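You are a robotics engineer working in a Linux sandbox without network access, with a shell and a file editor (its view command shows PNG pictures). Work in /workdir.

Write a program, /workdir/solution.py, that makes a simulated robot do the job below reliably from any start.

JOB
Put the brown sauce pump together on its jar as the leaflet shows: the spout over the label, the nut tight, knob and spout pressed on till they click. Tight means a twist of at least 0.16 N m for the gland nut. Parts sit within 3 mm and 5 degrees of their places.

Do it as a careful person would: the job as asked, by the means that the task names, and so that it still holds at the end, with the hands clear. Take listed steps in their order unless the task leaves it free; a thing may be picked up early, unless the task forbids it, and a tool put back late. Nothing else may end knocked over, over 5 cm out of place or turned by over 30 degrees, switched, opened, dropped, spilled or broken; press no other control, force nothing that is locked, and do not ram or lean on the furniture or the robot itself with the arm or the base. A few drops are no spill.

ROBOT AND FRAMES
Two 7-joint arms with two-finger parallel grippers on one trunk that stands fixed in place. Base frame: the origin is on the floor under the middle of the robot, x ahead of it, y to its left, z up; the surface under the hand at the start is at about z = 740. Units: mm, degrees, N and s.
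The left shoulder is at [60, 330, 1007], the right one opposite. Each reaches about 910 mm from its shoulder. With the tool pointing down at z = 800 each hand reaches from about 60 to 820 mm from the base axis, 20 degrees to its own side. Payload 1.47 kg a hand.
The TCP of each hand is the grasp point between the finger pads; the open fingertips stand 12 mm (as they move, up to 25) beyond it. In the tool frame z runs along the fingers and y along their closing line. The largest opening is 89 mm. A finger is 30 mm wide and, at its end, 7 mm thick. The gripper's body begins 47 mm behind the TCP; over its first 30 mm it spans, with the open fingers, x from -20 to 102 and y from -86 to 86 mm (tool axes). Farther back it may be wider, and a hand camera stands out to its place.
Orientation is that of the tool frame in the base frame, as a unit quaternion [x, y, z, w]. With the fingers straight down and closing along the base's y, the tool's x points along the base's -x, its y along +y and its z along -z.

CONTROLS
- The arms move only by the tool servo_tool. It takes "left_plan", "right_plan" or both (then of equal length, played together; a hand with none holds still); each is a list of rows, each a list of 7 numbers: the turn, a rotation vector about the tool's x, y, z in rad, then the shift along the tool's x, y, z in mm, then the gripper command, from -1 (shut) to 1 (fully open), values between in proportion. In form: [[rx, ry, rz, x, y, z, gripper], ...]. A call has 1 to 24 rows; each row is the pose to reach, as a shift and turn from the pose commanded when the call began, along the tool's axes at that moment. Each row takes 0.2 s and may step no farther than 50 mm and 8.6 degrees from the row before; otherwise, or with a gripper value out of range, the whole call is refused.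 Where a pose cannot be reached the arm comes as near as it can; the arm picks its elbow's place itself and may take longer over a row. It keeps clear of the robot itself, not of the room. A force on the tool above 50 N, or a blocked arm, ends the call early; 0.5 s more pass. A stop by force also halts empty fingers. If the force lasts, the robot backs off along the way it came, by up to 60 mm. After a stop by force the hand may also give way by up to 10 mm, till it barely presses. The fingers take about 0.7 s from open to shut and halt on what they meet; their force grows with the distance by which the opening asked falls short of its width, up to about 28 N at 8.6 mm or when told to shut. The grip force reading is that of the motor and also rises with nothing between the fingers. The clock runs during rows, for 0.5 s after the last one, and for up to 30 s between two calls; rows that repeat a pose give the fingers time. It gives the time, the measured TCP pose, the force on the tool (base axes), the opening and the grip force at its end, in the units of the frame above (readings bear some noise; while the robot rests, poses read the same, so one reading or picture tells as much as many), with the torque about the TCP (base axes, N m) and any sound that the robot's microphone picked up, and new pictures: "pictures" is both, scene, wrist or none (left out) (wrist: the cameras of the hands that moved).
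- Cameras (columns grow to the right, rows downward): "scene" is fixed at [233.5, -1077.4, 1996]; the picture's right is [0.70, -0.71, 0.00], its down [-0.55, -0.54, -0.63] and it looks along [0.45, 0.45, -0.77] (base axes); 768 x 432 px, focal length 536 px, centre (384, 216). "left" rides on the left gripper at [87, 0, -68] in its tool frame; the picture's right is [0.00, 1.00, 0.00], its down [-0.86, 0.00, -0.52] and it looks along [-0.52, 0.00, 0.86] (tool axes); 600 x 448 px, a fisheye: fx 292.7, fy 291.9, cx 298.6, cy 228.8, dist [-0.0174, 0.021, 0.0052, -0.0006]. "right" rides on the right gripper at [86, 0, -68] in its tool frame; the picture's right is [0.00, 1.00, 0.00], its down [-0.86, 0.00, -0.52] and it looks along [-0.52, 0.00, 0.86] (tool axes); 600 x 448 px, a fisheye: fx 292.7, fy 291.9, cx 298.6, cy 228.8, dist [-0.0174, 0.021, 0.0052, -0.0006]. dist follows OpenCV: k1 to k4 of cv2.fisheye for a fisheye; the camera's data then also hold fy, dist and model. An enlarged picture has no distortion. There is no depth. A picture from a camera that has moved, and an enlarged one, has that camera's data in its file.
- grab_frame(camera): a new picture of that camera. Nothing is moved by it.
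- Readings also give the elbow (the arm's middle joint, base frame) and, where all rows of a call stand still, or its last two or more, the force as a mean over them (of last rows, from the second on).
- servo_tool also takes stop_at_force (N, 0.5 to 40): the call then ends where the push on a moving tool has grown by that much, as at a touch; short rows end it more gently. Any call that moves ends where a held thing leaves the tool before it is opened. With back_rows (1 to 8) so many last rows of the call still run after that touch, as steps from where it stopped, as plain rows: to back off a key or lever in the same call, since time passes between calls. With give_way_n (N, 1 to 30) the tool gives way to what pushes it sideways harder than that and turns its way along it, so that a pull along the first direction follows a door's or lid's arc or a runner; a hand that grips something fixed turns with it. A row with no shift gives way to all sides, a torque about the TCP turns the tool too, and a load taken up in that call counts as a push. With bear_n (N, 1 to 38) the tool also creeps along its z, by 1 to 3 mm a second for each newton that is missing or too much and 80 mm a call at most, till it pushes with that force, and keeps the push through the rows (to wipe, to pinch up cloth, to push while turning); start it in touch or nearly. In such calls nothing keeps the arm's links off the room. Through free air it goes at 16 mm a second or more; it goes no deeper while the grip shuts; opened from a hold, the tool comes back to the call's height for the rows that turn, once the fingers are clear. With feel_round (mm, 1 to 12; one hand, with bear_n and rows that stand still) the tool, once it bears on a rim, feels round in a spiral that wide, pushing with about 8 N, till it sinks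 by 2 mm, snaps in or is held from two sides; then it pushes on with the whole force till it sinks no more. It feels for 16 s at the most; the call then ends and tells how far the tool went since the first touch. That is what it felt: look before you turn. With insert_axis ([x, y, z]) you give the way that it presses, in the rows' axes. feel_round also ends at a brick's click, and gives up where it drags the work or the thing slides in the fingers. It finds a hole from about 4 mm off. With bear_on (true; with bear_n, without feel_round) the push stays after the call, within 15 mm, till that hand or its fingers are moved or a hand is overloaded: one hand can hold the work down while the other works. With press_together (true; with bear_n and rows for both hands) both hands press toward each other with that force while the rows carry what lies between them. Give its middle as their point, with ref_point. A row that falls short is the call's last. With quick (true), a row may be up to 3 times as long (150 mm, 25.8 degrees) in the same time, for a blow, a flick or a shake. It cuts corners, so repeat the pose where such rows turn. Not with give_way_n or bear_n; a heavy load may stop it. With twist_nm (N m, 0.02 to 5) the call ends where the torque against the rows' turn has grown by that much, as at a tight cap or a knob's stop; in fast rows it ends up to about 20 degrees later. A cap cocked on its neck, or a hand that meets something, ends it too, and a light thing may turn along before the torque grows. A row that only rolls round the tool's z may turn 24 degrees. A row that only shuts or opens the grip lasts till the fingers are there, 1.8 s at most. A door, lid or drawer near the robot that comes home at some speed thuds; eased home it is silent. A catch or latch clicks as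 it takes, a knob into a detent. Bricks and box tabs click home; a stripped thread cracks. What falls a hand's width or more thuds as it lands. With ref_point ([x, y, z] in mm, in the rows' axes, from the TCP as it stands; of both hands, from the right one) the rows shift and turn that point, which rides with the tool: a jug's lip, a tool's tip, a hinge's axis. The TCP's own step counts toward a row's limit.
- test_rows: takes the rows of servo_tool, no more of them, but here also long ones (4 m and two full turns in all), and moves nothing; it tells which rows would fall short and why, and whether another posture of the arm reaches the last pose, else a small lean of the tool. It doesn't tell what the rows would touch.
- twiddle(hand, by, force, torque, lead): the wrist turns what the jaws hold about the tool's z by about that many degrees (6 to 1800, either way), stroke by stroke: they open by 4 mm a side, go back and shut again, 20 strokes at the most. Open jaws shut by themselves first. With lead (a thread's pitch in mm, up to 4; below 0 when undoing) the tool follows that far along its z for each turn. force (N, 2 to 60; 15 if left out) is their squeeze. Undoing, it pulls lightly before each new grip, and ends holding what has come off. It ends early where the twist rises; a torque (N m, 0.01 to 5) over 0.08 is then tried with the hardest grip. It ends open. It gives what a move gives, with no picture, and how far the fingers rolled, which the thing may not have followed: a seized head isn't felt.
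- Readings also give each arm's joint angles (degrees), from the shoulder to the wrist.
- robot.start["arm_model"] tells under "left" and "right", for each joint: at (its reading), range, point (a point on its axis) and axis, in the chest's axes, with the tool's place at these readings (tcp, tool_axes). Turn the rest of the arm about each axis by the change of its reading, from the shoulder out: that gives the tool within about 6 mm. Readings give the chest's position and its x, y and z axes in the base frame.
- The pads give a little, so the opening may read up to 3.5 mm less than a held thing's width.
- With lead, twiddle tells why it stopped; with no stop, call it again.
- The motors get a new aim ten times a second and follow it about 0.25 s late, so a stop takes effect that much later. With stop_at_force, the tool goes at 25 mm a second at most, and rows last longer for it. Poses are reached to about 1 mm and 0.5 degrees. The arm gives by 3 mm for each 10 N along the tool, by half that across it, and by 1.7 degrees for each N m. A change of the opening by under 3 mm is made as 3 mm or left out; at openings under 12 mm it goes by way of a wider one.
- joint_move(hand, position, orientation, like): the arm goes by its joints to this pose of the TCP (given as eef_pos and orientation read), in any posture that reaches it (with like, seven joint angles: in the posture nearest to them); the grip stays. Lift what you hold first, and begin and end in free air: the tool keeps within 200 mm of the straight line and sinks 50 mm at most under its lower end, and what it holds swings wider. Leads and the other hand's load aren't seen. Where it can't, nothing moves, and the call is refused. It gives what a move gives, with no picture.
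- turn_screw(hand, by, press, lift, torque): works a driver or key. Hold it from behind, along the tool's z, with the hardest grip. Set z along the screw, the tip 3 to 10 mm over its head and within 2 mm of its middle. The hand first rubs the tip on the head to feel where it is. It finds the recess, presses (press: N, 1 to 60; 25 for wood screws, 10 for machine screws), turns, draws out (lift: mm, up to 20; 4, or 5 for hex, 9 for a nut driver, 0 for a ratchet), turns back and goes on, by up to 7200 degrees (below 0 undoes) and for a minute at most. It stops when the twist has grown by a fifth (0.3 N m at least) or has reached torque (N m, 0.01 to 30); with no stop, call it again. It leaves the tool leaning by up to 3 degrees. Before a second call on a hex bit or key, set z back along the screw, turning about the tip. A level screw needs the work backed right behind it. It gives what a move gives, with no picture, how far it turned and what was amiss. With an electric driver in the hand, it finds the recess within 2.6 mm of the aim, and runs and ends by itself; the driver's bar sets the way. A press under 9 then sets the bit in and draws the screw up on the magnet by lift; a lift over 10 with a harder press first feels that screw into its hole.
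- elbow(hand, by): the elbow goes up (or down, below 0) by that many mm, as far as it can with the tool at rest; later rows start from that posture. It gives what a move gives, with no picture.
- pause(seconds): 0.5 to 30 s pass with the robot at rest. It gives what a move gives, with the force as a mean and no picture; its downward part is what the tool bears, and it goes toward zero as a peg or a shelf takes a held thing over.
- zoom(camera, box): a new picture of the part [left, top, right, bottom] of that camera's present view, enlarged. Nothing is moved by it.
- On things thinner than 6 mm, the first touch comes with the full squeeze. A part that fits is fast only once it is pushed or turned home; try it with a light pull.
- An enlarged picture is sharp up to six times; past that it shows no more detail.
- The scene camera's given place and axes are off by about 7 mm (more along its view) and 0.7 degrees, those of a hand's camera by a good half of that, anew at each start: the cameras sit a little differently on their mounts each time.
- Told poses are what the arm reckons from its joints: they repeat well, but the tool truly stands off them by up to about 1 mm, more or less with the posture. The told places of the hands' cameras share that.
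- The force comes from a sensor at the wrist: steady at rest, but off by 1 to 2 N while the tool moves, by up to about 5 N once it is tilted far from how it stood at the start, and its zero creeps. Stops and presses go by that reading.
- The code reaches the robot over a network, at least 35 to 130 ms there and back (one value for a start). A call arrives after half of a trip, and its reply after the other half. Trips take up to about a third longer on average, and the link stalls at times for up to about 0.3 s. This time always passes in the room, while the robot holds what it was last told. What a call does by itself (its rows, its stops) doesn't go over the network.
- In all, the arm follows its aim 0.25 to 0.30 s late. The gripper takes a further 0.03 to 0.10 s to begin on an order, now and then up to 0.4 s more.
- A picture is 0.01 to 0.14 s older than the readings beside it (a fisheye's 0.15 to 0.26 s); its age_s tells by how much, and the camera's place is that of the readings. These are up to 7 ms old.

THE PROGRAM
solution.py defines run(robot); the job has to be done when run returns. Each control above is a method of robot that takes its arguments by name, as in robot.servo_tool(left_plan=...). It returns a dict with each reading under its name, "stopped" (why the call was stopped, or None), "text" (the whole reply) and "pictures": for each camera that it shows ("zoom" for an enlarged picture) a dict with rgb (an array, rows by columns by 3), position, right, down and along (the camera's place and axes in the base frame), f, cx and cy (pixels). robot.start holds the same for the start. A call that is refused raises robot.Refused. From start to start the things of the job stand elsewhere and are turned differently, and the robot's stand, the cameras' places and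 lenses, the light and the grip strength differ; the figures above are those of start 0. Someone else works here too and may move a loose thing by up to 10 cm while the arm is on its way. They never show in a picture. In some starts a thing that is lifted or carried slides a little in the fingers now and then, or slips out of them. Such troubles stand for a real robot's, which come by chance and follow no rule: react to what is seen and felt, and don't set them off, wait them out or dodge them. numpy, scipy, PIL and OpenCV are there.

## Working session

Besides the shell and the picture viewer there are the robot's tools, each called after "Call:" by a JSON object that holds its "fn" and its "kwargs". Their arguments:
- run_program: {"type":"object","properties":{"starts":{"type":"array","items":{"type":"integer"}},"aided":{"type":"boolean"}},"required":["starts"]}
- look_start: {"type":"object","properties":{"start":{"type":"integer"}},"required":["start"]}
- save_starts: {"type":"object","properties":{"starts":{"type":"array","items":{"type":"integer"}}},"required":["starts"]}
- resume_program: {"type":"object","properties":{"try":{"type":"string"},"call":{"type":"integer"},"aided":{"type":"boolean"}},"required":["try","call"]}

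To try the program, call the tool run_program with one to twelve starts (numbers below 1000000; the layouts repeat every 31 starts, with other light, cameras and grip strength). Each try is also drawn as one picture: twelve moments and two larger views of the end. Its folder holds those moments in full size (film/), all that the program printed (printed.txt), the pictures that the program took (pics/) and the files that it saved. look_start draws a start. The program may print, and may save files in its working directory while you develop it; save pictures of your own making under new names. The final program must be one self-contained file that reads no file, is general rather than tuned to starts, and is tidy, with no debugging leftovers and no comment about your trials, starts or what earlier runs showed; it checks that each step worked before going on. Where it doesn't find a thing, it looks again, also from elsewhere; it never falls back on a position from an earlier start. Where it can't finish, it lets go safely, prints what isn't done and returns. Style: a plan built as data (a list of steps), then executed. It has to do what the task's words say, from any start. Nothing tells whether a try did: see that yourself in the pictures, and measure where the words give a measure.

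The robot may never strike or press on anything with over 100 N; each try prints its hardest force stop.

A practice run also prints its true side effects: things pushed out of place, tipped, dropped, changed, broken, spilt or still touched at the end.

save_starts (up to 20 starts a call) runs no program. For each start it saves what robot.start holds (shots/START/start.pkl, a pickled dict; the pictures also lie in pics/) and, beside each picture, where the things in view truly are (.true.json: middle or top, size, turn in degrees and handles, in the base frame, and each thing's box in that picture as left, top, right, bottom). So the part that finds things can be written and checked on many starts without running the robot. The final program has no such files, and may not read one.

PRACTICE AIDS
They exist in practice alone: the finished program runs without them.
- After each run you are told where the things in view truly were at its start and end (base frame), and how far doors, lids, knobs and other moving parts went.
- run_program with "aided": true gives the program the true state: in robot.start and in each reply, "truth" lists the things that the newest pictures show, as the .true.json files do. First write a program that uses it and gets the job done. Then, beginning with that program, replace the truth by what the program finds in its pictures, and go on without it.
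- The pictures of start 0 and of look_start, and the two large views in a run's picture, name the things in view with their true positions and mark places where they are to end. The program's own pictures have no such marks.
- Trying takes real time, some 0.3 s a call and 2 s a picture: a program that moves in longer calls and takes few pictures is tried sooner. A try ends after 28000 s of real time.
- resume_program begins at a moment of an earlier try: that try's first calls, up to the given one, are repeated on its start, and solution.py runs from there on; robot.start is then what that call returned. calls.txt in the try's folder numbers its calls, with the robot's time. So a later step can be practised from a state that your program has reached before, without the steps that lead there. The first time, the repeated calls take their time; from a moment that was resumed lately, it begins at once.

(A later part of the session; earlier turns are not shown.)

View /tmp/m.jpg

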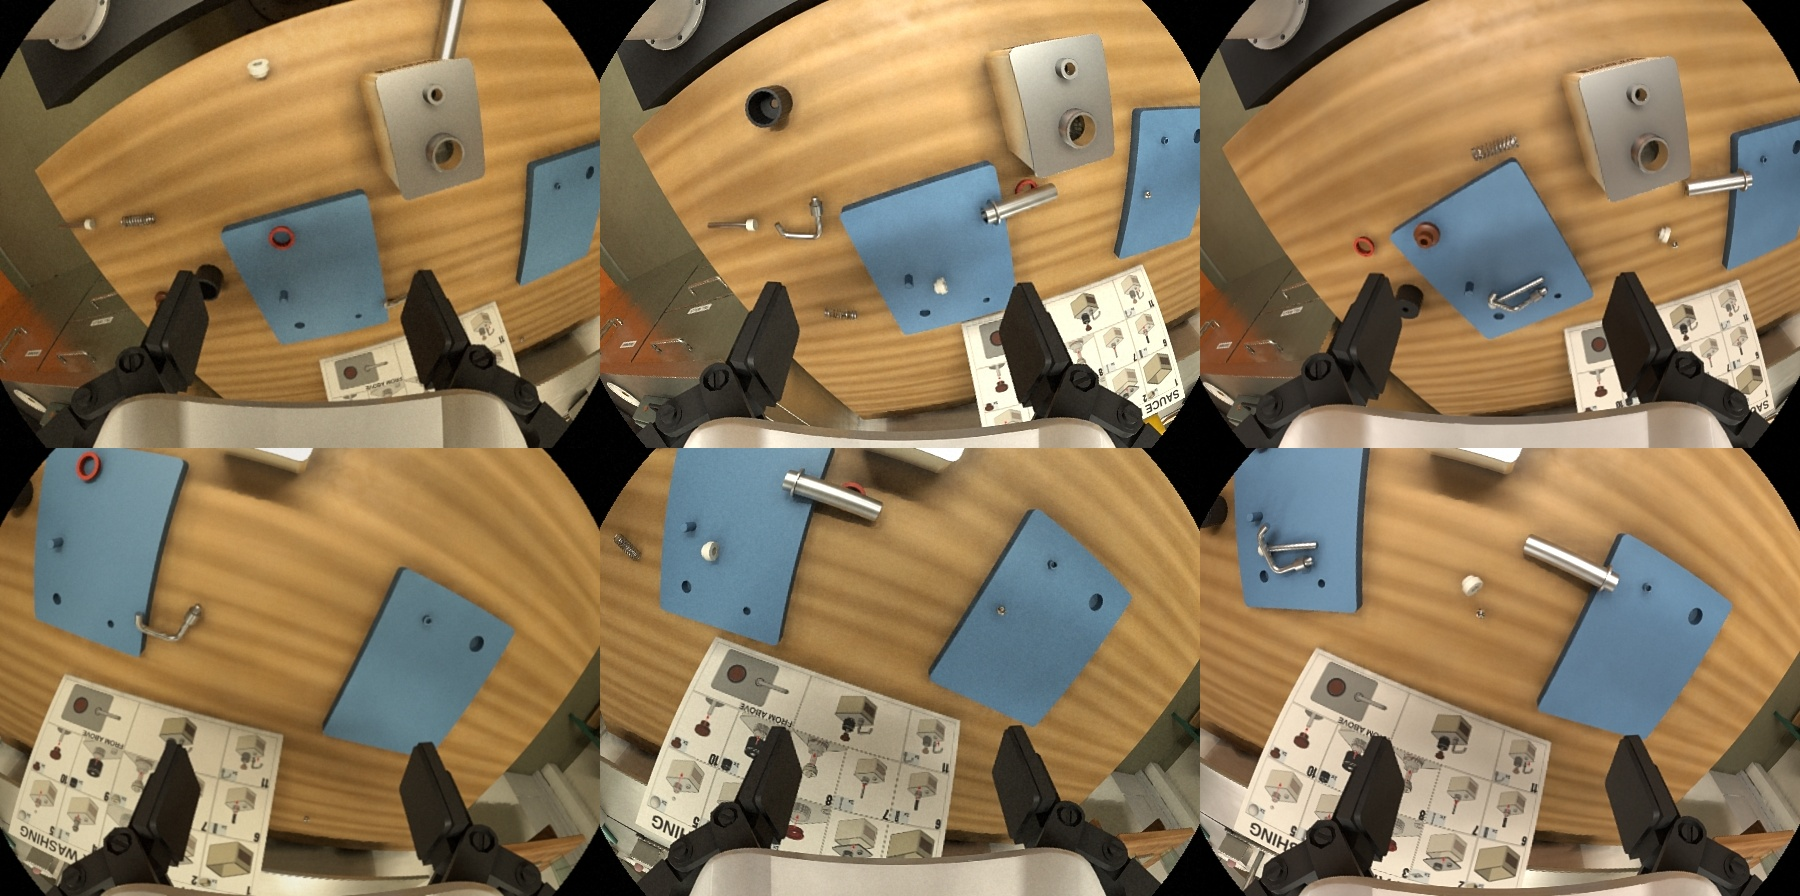

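```bash
cd /workdir; grep -E "!!" runs/030_start*/log.txt | cut -c9-110; grep -A60 "== stand the jar" runs/030_start10/log.txt | grep -v -E "open_to|sup 0\.[0-6]" | head -32| cut -c1-190
```

```text
_start10/log.txt:[210 #130] !! SETBACK the jar does not stand with its label to the front
_start13/log.txt:[327 #227] !! carry the gland nut has slipped out of the fingers
_start3/log.txt:[180 #122] !! pick the fingers missed the seal
_start3/log.txt:[217 #148] !! pick the fingers missed the ball
_start3/log.txt:[444 #299] !! pick the barrel is not to be seen
_start3/log.txt:[459 #313] !! pick the fingers missed the ball
_start3/log.txt:[498 #344] !! pick the spring is not to be seen
_start3/log.txt:[532 #374] !! pick the plunger is not to be seen
_start3/log.txt:[565 #404] !! pick the rod guide is not to be seen
_start3/log.txt:[588 #418] !! pick the fingers missed the gland nut
_start3/log.txt:[612 #438] !! pick the fingers missed the knob
_start3/log.txt:[657 #468] !! pick the spout is not to be seen
_start6/log.txt:[209 #143] !! carry the right arm does not reach that far
_start6/log.txt:[597 #400] !! the left arm does not reach that far
_start6/log.txt:[599 #403] !! the left arm does not reach that far
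_start6/log.txt:[602 #406] !! the left arm does not reach that far
[62 #48] == stand the jar ready
[73 #53]    v5 recognise jar sup 0.76 n 227 p [710.3 105.1 739.3] yaw 31.9 d [ 0.3 -0.2 -0.7] [ 0.   0.  -0.1] TRUE [710.0, 105.0] z[740.0, 835.0] yaw 32.0 tilt 0
[76 #56]    v6 recognise jar sup 0.70 n 212 p [710.4 105.5 739.3] yaw -148.1 d [0.1 0.4 0.1] [0. 0. 0.] TRUE [710.0, 105.0] z[740.0, 835.0] yaw 32.0 tilt 0
[85 #60]    close_on left jar w 4.8 yaw 122 lean 0 reach 60 err [-0.3 -0.7  0.3] F [-2.2 -1.3  0.2] J [ 46.  51. -37.  73.  31.  66. -51.]
[94 #62]    let_go foot [395.1  36.2 739.9] F [ 2.3  1.3 -3.1]
[96 #64]    slide_jar [array([552.7,  70.1, 739.6]), array([395.,  35., 740.])] [np.float64(58.1170737407748)]
[104 #66]      . joint_move {'hand': 'left', 'position': [380.0, 340.0, 1050.0]} p [380.2, 339.5, 1049.7] F [0.0, 0.1, -0.1] Tz 0.0 w 28.1 |  []
[108 #69]    v7 recognise jar sup 0.91 n 227 p [394.3  35.6 741.4] yaw -90.4 d [-0.7 -0.6  1.4] [-0.   0.  -0.3] TRUE [395.0, 35.0] z[740.0, 835.0] yaw 90.0 tilt 0
[110 #72]    shows_label False
[113 #75]    v8 recognise jar sup 0.87 n 213 p [394.9  35.9 740.9] yaw -90.3 d [ 0.6  0.2 -0.5] [0.  0.  0.1] TRUE [395.0, 35.0] z[740.0, 835.0] yaw 90.0 tilt 0
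[120 #79]    close_on right jar w 5.2 yaw -0 lean 0 reach 183 err [-0.3 -0.4  0. ] F [-0.1 -1.3  0. ] J [  72.   24.  -22.  112.   12.   47. -137.]
[129 #81]    let_go foot [394.4  35.  740.5] F [-1.8  1.5 -0.1]
[131 #83]    slide_jar [array([395.,  35., 740.])] [np.float64(180.43640154987744), np.float64(-179.56359845012256)]
[140 #85]      . joint_move {'hand': 'right', 'position': [380.0, -340.0, 1050.0]} p [380.4, -339.8, 1050.1] F [0.3, 0.2, 0.0] Tz -0.02 w 28.1 |  []
[145 #88]    v9 recognise jar sup 0.82 n 227 p [393.1  35.8 740.8] yaw 90.4 d [ 0.2 -0.7  0.4] [-0.  -0.   0.2] TRUE [394.0, 36.0] z[740.0, 835.0] yaw -90.0 tilt 0
[148 #91]    shows_label False
[151 #94]    sweep jar 20 0.1s [('0.09', [374.0, 18.0, 741.0], -94)] TRUE [372.0, -28.0] z[740.0, 835.0] yaw -93.0 tilt 0
[154 #97]    sweep jar 140 0.6s [('0.58', [373.0, -29.0, 741.0], -95), ('0.30', [393.0, -24.0, 741.0], -95)] TRUE [372.0, -28.0] z[740.0, 835.0] yaw -93.0 tilt 0
[157 #100]    v11 recognise jar sup 0.79 n 214 p [371.3 -27.8 740.9] yaw -92.5 d [-0.3 -0.1  0.1] [0.  0.  0.1] TRUE [372.0, -28.0] z[740.0, 835.0] yaw -93.0 tilt 0
[172 #109]    close_on right jar w 5.2 yaw -183 lean 0 reach 246 err [-0.1 -0.5  0.2] F [-0.2 -1.3  0.2] J [ 37.  12.  11. 127.  -3.  42.  53.]
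[182 #111]    let_go foot [394.5  34.8 740.4] F [2.4 1.4 0. ]
[184 #113]    slide_jar [array([395.,  35., 740.])] [np.float64(179.58085545497806), np.float64(-180.41914454502194)]
[186 #116]    v12 recognise jar sup 0.81 n 227 p [393.5  35.7 741.7] yaw 89.6 d [0.5 0.8 1.2] [ 0.   0.  -0.2] TRUE [395.0, 35.0] z[740.0, 835.0] yaw 90.0 tilt 0
[186 #116]    v12 recognise jar sup 0.74 n 227 p [393.5  40.  741.8] yaw 89.7 d [-1.   0.7  1.3] [ 0.   0.  -0.1] TRUE [395.0, 35.0] z[740.0, 835.0] yaw 90.0 tilt 0
[189 #119]    shows_label False
[192 #122]    v13 recognise jar sup 0.83 n 213 p [394.3  35.7 740.9] yaw -90.4 d [ 0.8  0.1 -0.7] [ 0.  0. -0.] TRUE [395.0, 35.0] z[740.0, 835.0] yaw 90.0 tilt 0
[199 #126]    close_on right jar w 4.8 yaw -0 lean 0 reach 183 err [-0.1 -0.3 -0. ] F [ 0.3 -1.   0.3] J [  23.   25.   30.  112.  -17.   48. -117.]
[208 #128]    let_go foot [394.7  35.3 740.6] F [ 0.3  1.5 -0.1]
[210 #130]    slide_jar [array([395.,  35., 740.])] [np.float64(180.36528692182105), np.float64(-179.63471307817895)]
[210 #130] !! SETBACK the jar does not stand with its label to the front
[210 #131]   WORLD jar [710.0, 105.0] z[740.0, 835.0] yaw 32.0 tilt 0 -> [394.0, 36.0] z[740.0, 835.0] yaw -90.0 tilt 0
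[210 #131] == stand the jar ready
```

```bash
cd /workdir/dev; cp -r /workdir/dev /workdir/dev_bak1; python3 - <<'E'
import pickle,glob,cv2,numpy as np
rows=[]
for s in (8,10,13,18):
    ims=[]
    for n in 'seal barrel ball spring plunger guide nut knob spout'.split():
        try: ims.append(cv2.resize(pickle.load(open(f'/workdir/runs/030_start{s}/c_{n}_0.pkl','rb'))[0][0][0]['rgb'],(210,210),interpolation=cv2.INTER_AREA))
        except Exception as e: ims.append(np.zeros((210,210,3),np.uint8))
    rows.append(np.hstack(ims))
cv2.imwrite('/tmp/m.jpg',np.vstack(rows)[:,:,::-1])
v=pickle.load(open(f'/workdir/runs/030_start8/c_barrel_0.pkl','rb'))[0][0][0]; print(v['rgb'].shape,v['f'])
E
ls /workdir/runs/030_start{3,6}/c_*_0.pkl | tr '\n' ' '
```

```text
(600, 600, 3) 616.3
/workdir/runs/030_start3/c_ball_0.pkl /workdir/runs/030_start3/c_barrel_0.pkl /workdir/runs/030_start3/c_guide_0.pkl /workdir/runs/030_start3/c_knob_0.pkl /workdir/runs/030_start3/c_nut_0.pkl /workdir/runs/030_start3/c_plunger_0.pkl /workdir/runs/030_start3/c_seal_0.pkl /workdir/runs/030_start3/c_spout_0.pkl /workdir/runs/030_start3/c_spring_0.pkl /workdir/runs/030_start6/c_ball_0.pkl /workdir/runs/030_start6/c_barrel_0.pkl /workdir/runs/030_start6/c_guide_0.pkl /workdir/runs/030_start6/c_knob_0.pkl /workdir/runs/030_start6/c_nut_0.pkl /workdir/runs/030_start6/c_plunger_0.pkl /workdir/runs/030_start6/c_seal_0.pkl /workdir/runs/030_start6/c_spout_0.pkl /workdir/runs/030_start6/c_spring_0.pkl 
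```

View /tmp/m.jpg

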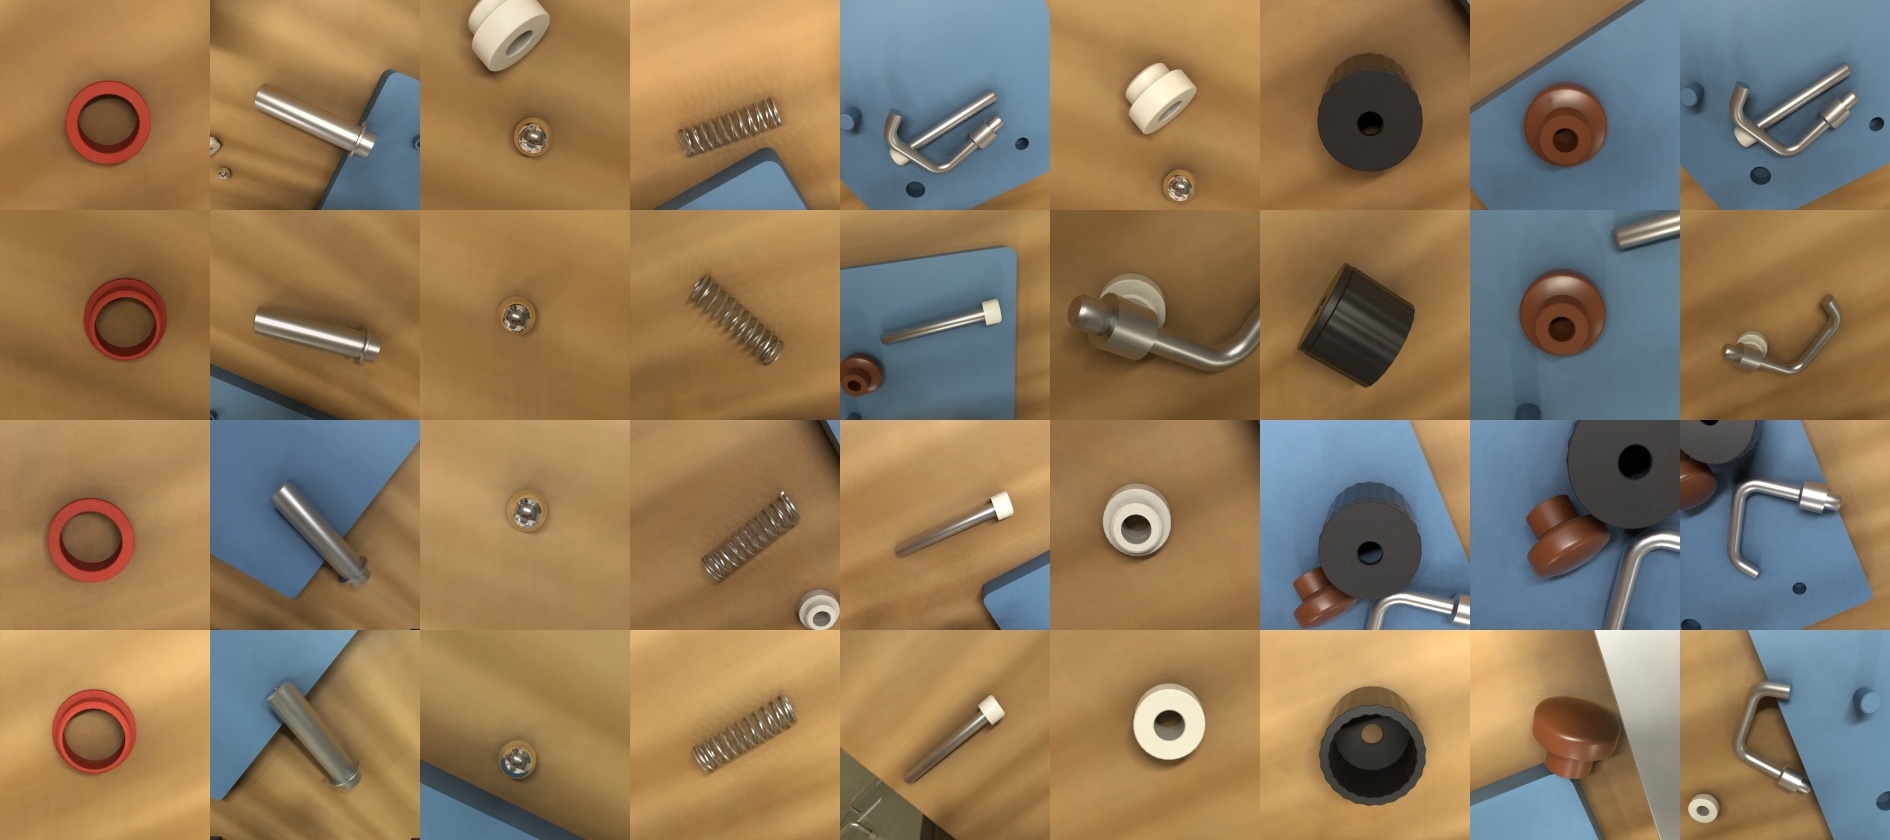

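```bash
cd /workdir/dev; wc -l *.py; cat a_vision.py
```

```text
   396 a_vision.py
   387 a_vision_old.py
   149 b_hand.py
    24 c1.py
    34 c2.py
    18 c3.py
    81 c_things.py
   480 d_job.py
    24 dbg.py
    18 e1.py
    10 e10.py
    13 e11.py
    13 e12.py
    16 e13.py
    15 e14.py
    19 e15.py
    15 e16.py
    17 e17.py
    37 e18.py
    23 e2.py
    42 e3.py
    25 e4.py
    23 e5.py
    34 e6.py
    44 e7.py
    69 e8.py
    23 e9.py
     8 ed.py
    12 lib.py
    63 lib0.py
    26 lib1.py
    13 mk.py
    12 mont.py
    29 p2.py
    15 parts0.py
    44 parts1.py
    17 r1.py
    13 r2.py
    28 rect.py
    16 s1.py
    32 s2.py
    33 shapefit.py
    21 sm.py
    20 t1.py
    27 t2.py
    18 t3.py
    23 t4.py
    14 t5.py
     8 t5b.py
    14 t6.py
    15 t7.py
     8 t8.py
     9 t9.py
     9 v1.py
    10 v2.py
    90 z_dev.py
  2696 total
from collections import namedtuple
from dataclasses import dataclass

import cv2
import numpy as np
from scipy.optimize import least_squares
from scipy.spatial.transform import Rotation

UP = np.array([0.0, 0.0, 1.0])


# ---------------------------------------------------------------- geometry

class Pose:
    """A rigid placement: rotation matrix R and position p in mm."""

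    def __init__(self, p=(0, 0, 0), R=None):
        self.p = np.array(p, float)
        self.R = np.eye(3) if R is None else np.array(R, float)

    def __mul__(self, other):
        return Pose(self(other.p), self.R @ other.R)

    def __call__(self, points):
        return np.asarray(points, float) @ self.R.T + self.p

    def inverse(self):
        return Pose(-self.R.T @ self.p, self.R.T)

    def shifted(self, by):
        return Pose(self.p + by, self.R)

    def nudged(self, step):
        """Shifted by step[:3] and turned about its own origin by step[3:] degrees."""
        return Pose(self.p + step[:3], turn(step[3:]) @ self.R)

    def step_to(self, other):
        """The step by which this pose is nudged to the other."""
        return np.r_[other.p - self.p, Rotation.from_matrix(other.R @ self.R.T).as_rotvec(degrees=True)]

    def distance(self, other):
        """The largest difference from another pose, in mm or degrees."""
        return np.abs(self.step_to(other)).max()

    @property
    def yaw(self):
        return np.degrees(np.arctan2(-self.R[0, 1], self.R[1, 1]))

    @property
    def tilt(self):
        return np.degrees(np.arccos(min(1.0, abs(self.R[2, 2]))))


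def turn(degrees):
    return Rotation.from_rotvec(np.asarray(degrees, float), degrees=True).as_matrix()


def upright(p, yaw=0.0):
    return Pose(p, turn([0, 0, yaw]))


def pointing_down(p, yaw=0.0):
    return Pose(p, turn([0, 0, yaw]) @ np.diag([-1.0, 1.0, -1.0]))


def wrap(angle, period=360.0):
    return (angle + period / 2) % period - period / 2


def unit(v):
    return v / (np.linalg.norm(v, axis=-1, keepdims=True) + 1e-12)


def apart(a, b):
    """The level distance between two points."""
    return float(np.hypot(a[0] - b[0], a[1] - b[1]))


def fingertip(width):
    """How far the fingertips stand beyond the TCP: they swing on 55 mm links."""
    return np.sqrt(55.0 ** 2 - (width / 2 - 9.0) ** 2) - 29.5


# ---------------------------------------------------------------- shapes
# A shape gives the points and directions of the edges that it shows to an eye.

class Turned:
    """A solid of revolution. Its (radius, height) profile runs from the foot up and over the top."""

    def __init__(self, *profile, at=(0, 0, 0), plain=()):
        self.profile = np.array(profile, float)
        self.at = np.array(at, float)
        self.plain = plain
        self.section = np.zeros((4 * int(self.profile[:, 1].max()) + 9, 4 * int(self.profile[:, 0].max()) + 9), np.uint8)
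        cv2.fillPoly(self.section, [np.round(self.profile * 4 + [0, 2]).astype(np.int32)], 1)
        self.section = cv2.erode(self.section, np.ones((3, 3), np.uint8))

    def edges(self, eye, spacing):
        eye = eye - self.at
        sides = np.roll(self.profile, -1, 0) - self.profile
        normals = unit(sides[:, ::-1] * [1, -1])
        points, directions = [], []
        for i, (r, z) in enumerate(self.profile):
            if r > 0 and i not in self.plain:
                a = np.linspace(0, 2 * np.pi, max(12, int(2 * np.pi * r / spacing)), endpoint=False)
                radial = np.stack([np.cos(a), np.sin(a), 0 * a], 1)
                ring = r * radial + z * UP
                below, above = (((n[0] * radial + n[1] * UP) * (eye - ring)).sum(1) > 0 for n in normals[[i - 1, i]])
                shown = (below != above) | (below & above & (normals[i - 1] @ normals[i] < 0.65))
                points.append(ring[shown])
                directions.append(np.cross(UP, radial[shown]))
            if abs(sides[i, 0]) < 0.01 and sides[i, 1] > 4 and np.hypot(*eye[:2]) > 2 * r > 0:
                heights = np.arange(z + 1, z + sides[i, 1] - 0.9, spacing)[:, None]
                for sign in (1, -1):
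                    a = np.arctan2(eye[1], eye[0]) + sign * np.arccos(r / np.hypot(*eye[:2]))
                    points.append([r * np.cos(a), r * np.sin(a), 0] + heights * UP)
                    directions.append(0 * heights + UP)
        return np.vstack(points) + self.at, np.vstack(directions)

    def contains(self, points):
        q = points - self.at
        rows = np.clip(np.round(q[..., 2] * 4 + 2), 0, self.section.shape[0] - 1).astype(int)
        columns = np.clip(np.round(np.hypot(q[..., 0], q[..., 1]) * 4), 0, self.section.shape[1] - 1).astype(int)
        return self.section[rows, columns] > 0


class Block:
    """An upright box with round corners; with a wall's thickness, an open one with a round rim."""

    def __init__(self, half_x, half_y, corner, foot, top, wall=0.0):
        self.core = np.array([half_x - corner, half_y - corner, 0.0])
        self.corner, self.foot, self.top, self.wall = corner, foot, top, wall

    def outline(self, spacing):
        """Points round the box at height 0, and the outward direction at each."""
        bases, outward = [], []
        for along, across in (np.eye(3)[[0, 1]], np.eye(3)[[1, 0]]):
            steps = np.linspace(-1, 1, int(self.core @ along / spacing) + 2)[:, None] * self.core * along
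            for sign in (1, -1):
                bases.append(steps + sign * self.core * across)
                outward.append(0 * steps + sign * across)
        a = np.radians([30, 60, 120, 150, 210, 240, 300, 330])
        outward.append(np.stack([np.cos(a), np.sin(a), 0 * a], 1))
        bases.append(np.sign(outward[-1]) * self.core)
        return np.vstack(bases) + self.corner * np.vstack(outward), np.vstack(outward)

    def edges(self, eye, spacing):
        rim, outward = self.outline(spacing)
        directions = np.cross(UP, outward)
        facing = (unit(eye - rim) * outward).sum(1) > 0.15
        edges = [(rim[facing] + self.foot * UP, directions[facing])]
        if self.wall:
            bead = rim - self.wall / 2 * outward + (self.top - self.wall / 2) * UP
            sideways = unit(np.cross(directions, eye - bead))
            for flank in (sideways, -sideways):
                shown = flank[:, 2] > -0.3
                edges.append(((bead + self.wall / 2 * flank)[shown], directions[shown]))
        else:
            edges.append((rim + self.top * UP, directions))
        return (np.vstack(v) for v in zip(*edges))

    def outside(self, points):
        """How far points lie outside the box, seen from above."""
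        return np.linalg.norm(np.maximum(np.abs(points[..., :2]) - self.core[:2], 0), axis=-1) - self.corner

    def contains(self, points):
        return (self.outside(points) < -0.4) & (points[..., 2] > self.foot) & (points[..., 2] < self.top - 0.4 - 2 * self.wall)


class Pipe:
    """A round tube along a chain of points."""

    def __init__(self, radius, *path):
        self.radius, self.path = radius, np.array(path, float)

    def edges(self, eye, spacing):
        points, directions = [], []
        for a, b in zip(self.path, self.path[1:]):
            count = max(1, int(np.linalg.norm(b - a) / spacing))
            middles = a + (np.arange(count)[:, None] + 0.5) / count * (b - a)
            sideways = np.cross(unit(b - a), unit(eye - middles))
            clear = np.linalg.norm(sideways, axis=1) > 0.3
            for sign in (1, -1):
                points.append((middles + sign * self.radius * unit(sideways))[clear])
                directions.append((0 * middles + unit(b - a))[clear])
        return np.vstack(points), np.vstack(directions)

    def contains(self, points):
        inside = np.zeros(points.shape[:-1], bool)
        for a, b in zip(self.path, self.path[1:]):
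            t = np.clip((points - a) @ (b - a) / ((b - a) @ (b - a)), 0, 1)
            inside |= np.linalg.norm(points - a - t[..., None] * (b - a), axis=-1) < self.radius - 0.4
        return inside


class Sphere:
    def __init__(self, radius):
        self.radius = radius

    def edges(self, eye, spacing):
        centre = self.radius * UP
        sight = unit(eye - centre)
        u = unit(np.cross(sight, [0.0, 1.0, 0.2]))
        a = np.linspace(0, 2 * np.pi, 32, endpoint=False)[:, None]
        radial = np.cos(a) * u + np.sin(a) * np.cross(sight, u)
        return centre + self.radius * radial, np.cross(sight, radial)

    def contains(self, points):
        return np.zeros(points.shape[:-1], bool)


def hidden(shapes, points, eye):
    """Which of the points the shapes hide from the eye."""
    steps = np.cumsum(np.linspace(0.6, 4.0, 60))[:, None, None]
    sight = points + steps * unit(eye - points)
    return np.any([shape.contains(sight).any(0) for shape in shapes], 0)


# ---------------------------------------------------------------- pictures

class View:
    """A hand camera's picture, with the pose of the tool and of the camera on it."""

    def __init__(self, picture, tool, mount, width):
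        self.lens, self.tool, self.mount, self.width = picture, tool, mount, width
        self.rgb = picture["rgb"]
        smooth = cv2.GaussianBlur(np.sqrt(self.rgb.astype(np.float32) + 6), (0, 0), 1.1)
        self.slopes = [cv2.Sobel(smooth, cv2.CV_32F, dx, 1 - dx, scale=1 / 8) for dx in (1, 0)]
        self.grain = max(0.02, float(np.percentile(np.sqrt(sum(s ** 2 for s in self.slopes).sum(2)), 35)))

    @property
    def eye(self):
        return self.tool(self.mount.p)

    def pixels(self, points, mount=None):
        return project(self.lens, (self.tool * (mount or self.mount)).inverse()(points))

    def sample(self, image, pixels):
        flat = pixels.reshape(-1, 2).astype(np.float32)
        padded = np.resize(flat, (-(-len(flat) // 1000), 1000, 2))
        values = cv2.remap(image, padded, None, cv2.INTER_LINEAR)
        return values.reshape(padded.shape[0] * 1000, -1)[:len(flat)].reshape(*pixels.shape[:-1], -1)

    def contrast(self, pixels, normals):
        """The change of colour across and along edges, in units of the picture's grain."""
        du, dv = (self.sample(s, pixels) for s in self.slopes)
        nu, nv = normals[..., :1], normals[..., 1:]
        return (np.linalg.norm(du * nu + dv * nv, axis=-1) / self.grain,
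                np.linalg.norm(dv * nu - du * nv, axis=-1) / self.grain)

    def edge_field(self, blur):
        """The directions of the picture's edges as double angles, scaled from 0 to 1 by how plain they are."""
        smooth = cv2.GaussianBlur(np.sqrt(self.rgb.astype(np.float32) + 6), (0, 0), blur)
        du, dv = (cv2.Sobel(smooth, cv2.CV_32F, dx, 1 - dx, scale=2.5 * blur / 8) for dx in (1, 0))
        return np.dstack([(du * du - dv * dv).sum(2), 2 * (du * dv).sum(2)]) / ((du * du + dv * dv).sum(2)[..., None] + 1)

    def likeness(self, colour):
        """How like a colour each pixel is, from 0 to 1. Hue counts for much and brightness for little."""
        mix = np.array([[1 / 3, 1 / 3, 1 / 3], [1, -1, 0], [0, -1, 1]]) / [[0.55], [0.15], [0.17]]
        gap = np.log((cv2.blur(self.rgb, (3, 3)) + 10.0) / (np.array(colour) + 10.0)) @ mix.T
        return np.exp(-(gap ** 2).sum(2) / 2).astype(np.float32)

    def normals(self, points, directions):
        """The pixels of edge points, the edges' normals there, and the pixels per mm."""
        pixels = self.pixels(points)
        along = unit(self.pixels(points + 0.1 * directions) - pixels)
        across = unit(np.cross(directions, points - self.eye))
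        normals = along[..., ::-1] * [1, -1]
        return pixels, normals, np.abs(((self.pixels(points + across) - pixels) * normals).sum(-1)) + 1e-6

    def sees(self, points):
        """Which points lie in the picture, and not behind the gripper."""
        pixels = self.pixels(points)
        size = np.array(self.rgb.shape[1::-1])
        clear = ((pixels > 4) & (pixels < size - 5)).all(-1)
        eye, ray = self.mount.p, self.tool.inverse()(points) - self.mount.p
        clear &= unit(ray) @ self.mount.R[:, 2] > 0.48
        tip = fingertip(self.width)
        for x in (15.5, 8.0, 0.0, -8.0, -15.5):
            t = (x - eye[0]) / np.minimum(ray[..., 0], -1e-6)
            y, z = np.abs(eye[1] + t * ray[..., 1]) - self.width / 2, eye[2] + t * ray[..., 2]
            finger = (y > -0.6) & (((y < 8) & (z < tip + 0.8)) | ((y < 15) & (z < tip - 7)))
            clear &= ~((t < 1) & (finger | ((y > -3) & (z < tip - 36)) | (z < -38)))
        return clear


def project(lens, points):
    """The pixels of points that are given in the camera's frame."""
    if lens.get("model") == "fisheye":
        radius = np.hypot(points[..., 0], points[..., 1]) + 1e-9
        angle = np.arctan2(radius, points[..., 2])
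        scale = angle * np.polyval([*lens["dist"][::-1], 1.0], angle ** 2) / radius
    else:
        scale = 1 / np.maximum(points[..., 2], 1e-3)
    focal = [lens["f"], lens.get("fy", lens["f"])]
    return points[..., :2] * scale[..., None] * focal + [lens["cx"] - 0.5, lens["cy"] - 0.5]


def shown_edges(shapes, pose, view, spacing, screens=()):
    """The edges of a thing that a view shows, in the thing's frame. Screens are (shapes, pose) in the way."""
    eye = pose.inverse()(view.eye)
    points, directions = (np.vstack(v) for v in zip(*(shape.edges(eye, spacing) for shape in shapes)))
    keep = view.sees(pose(points)) & ~hidden(shapes, points, eye)
    for screen, place in screens:
        keep &= ~hidden(screen, (place.inverse() * pose)(points), place.inverse()(view.eye))
    return points[keep], directions[keep]


def match_edges(shapes, pose, view, reach, screens=()):
    """Pairs each edge point of a thing with the best edge of the picture within reach (mm)."""
    points, directions = shown_edges(shapes, pose, view, 1.5, screens)
    if not len(points):
        return points, np.zeros((0, 2)), np.zeros((0, 2)), np.zeros(0), np.zeros(0)
    pixels, normals, scale = view.normals(pose(points), directions @ pose.R.T)
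    span = np.maximum(reach * scale, 1.8)[:, None]
    steps = np.linspace(-1, 1, 2 * int(span.max() * 1.5) + 3)
    across, along = view.contrast(pixels[:, None] + (span * steps)[..., None] * normals[:, None], normals[:, None])
    peak = np.zeros(across.shape, bool)
    peak[:, 1:-1] = (across[:, 1:-1] >= across[:, :-2]) & (across[:, 1:-1] > across[:, 2:])
    merit = np.where(peak & (across > 2.5) & (across > 1.8 * along), np.sqrt(across) * np.exp(-steps ** 2), 0)
    best, rows = np.clip(merit.argmax(1), 1, len(steps) - 2), np.arange(len(points))
    a, b, c = (across[rows, best + k] for k in (-1, 0, 1))
    offset = steps[best] + np.clip((a - c) / np.minimum(2 * (a - 2 * b + c), -1e-6), -1, 1) * (steps[1] - steps[0])
    weight = np.where(merit[rows, best] > 0, np.minimum(b / 8, 1.0), 0.0)
    return points, pixels + span * offset[:, None] * normals, normals, scale, weight


Fit = namedtuple("Fit", "pose support count")


def fit_edges(shapes, start, views, slack, reach=2.0, screens=(), pivot=(0, 0, 0), mount_slack=(0,) * 6):
    """Fits a thing's edges to the views. With mount_slack, it also corrects the camera's mount in them.

    A slack is the expected error of the six values of a pose, which turns about the pivot; zero holds a value fixed.
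    The support is the share of the edges that were found.
    """
    slack = np.array([slack, mount_slack], float)
    free, pivot, mount = slack > 0, Pose(pivot), views[0].mount

    def placed(x):
        steps = np.zeros(slack.shape)
        steps[free] = x * slack[free]
        return (start * pivot).nudged(steps[0]) * pivot.inverse(), mount.nudged(steps[1])

    def misses(pose, camera, view, points, targets, normals, scale):
        return ((view.pixels(pose(points), camera) - targets) * normals).sum(1) / scale

    def residuals(x, matches, tolerance):
        poses, terms = placed(x), [x]
        for *match, weight in matches:
            miss = misses(*poses, *match) / tolerance
            terms.append(np.sqrt(weight) * miss / np.sqrt(1 + miss ** 2 / 2))
        return np.concatenate(terms)

    x = np.zeros(free.sum())
    while True:
        pose, camera = placed(x)
        for view in views:
            view.mount = camera
        matches = [(view, *match_edges(shapes, pose, view, max(reach, 0.7), screens)) for view in views]
        if reach < 0.5:
            break
        x = least_squares(residuals, x, args=(matches, max(reach / 3, 0.2)), xtol=1e-4, ftol=1e-4, max_nfev=12).x
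        reach *= 0.65
    found = np.concatenate([(np.abs(misses(pose, camera, *m[:-1])) < np.maximum(0.4, 0.7 / m[4])) & (m[5] > 0)
                            for m in matches])
    return Fit(pose, found.sum() / max(len(found), 15), len(found))


def sweep(thing, view, rest, radius, yaws, step, count=3, screens=()):
    """The likeliest places of a thing, shifted from the pose rest by up to radius and turned by one of the yaws."""
    blur = max(0.55 * step * view.lens["f"] / np.linalg.norm(rest.p - view.eye), 1.0)
    field = view.edge_field(blur)
    likeness = view.likeness(thing.colour) if thing.colour else None
    tiles = int(radius / 40) + 1
    middles = (np.arange(tiles) + 0.5) / tiles * 2 * radius - radius
    span = np.arange(-round(radius / tiles / step), round(radius / tiles / step) + 1) * step
    offsets = np.array([[x, y, 0] for x in span for y in span])
    results = []
    for middle in ([x, y, 0] for x in middles for y in middles):
        for yaw in yaws:
            pose = rest.nudged(np.r_[middle, 0, 0, yaw])
            points, directions = shown_edges(thing.shapes, pose, view, max(thing.radius / 6, 2.0), screens)
            if len(points) < 10:
                continue
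            u, v = view.normals(pose(points), directions @ pose.R.T)[1].T
            along = view.sample(field, view.pixels(pose(points) + offsets[:, None]))
            scores = (along * np.stack([u * u - v * v, 2 * u * v], 1)).sum((1, 2)) / (len(points) + 10)
            if thing.colour:
                scores *= 0.25 + 0.75 * view.sample(likeness, view.pixels(pose(thing.patch) + offsets[:, None])).mean((1, 2))
            results += [(scores[k], pose.shifted(offsets[k])) for k in np.argsort(-scores)[:25]]
    best = []
    for score, pose in sorted(results, key=lambda result: -result[0]):
        if score > 0.08 and len(best) < count and all(apart(pose.p, other.p) > 3 * step for _, other in best):
            best.append((score, pose))
    return best
```

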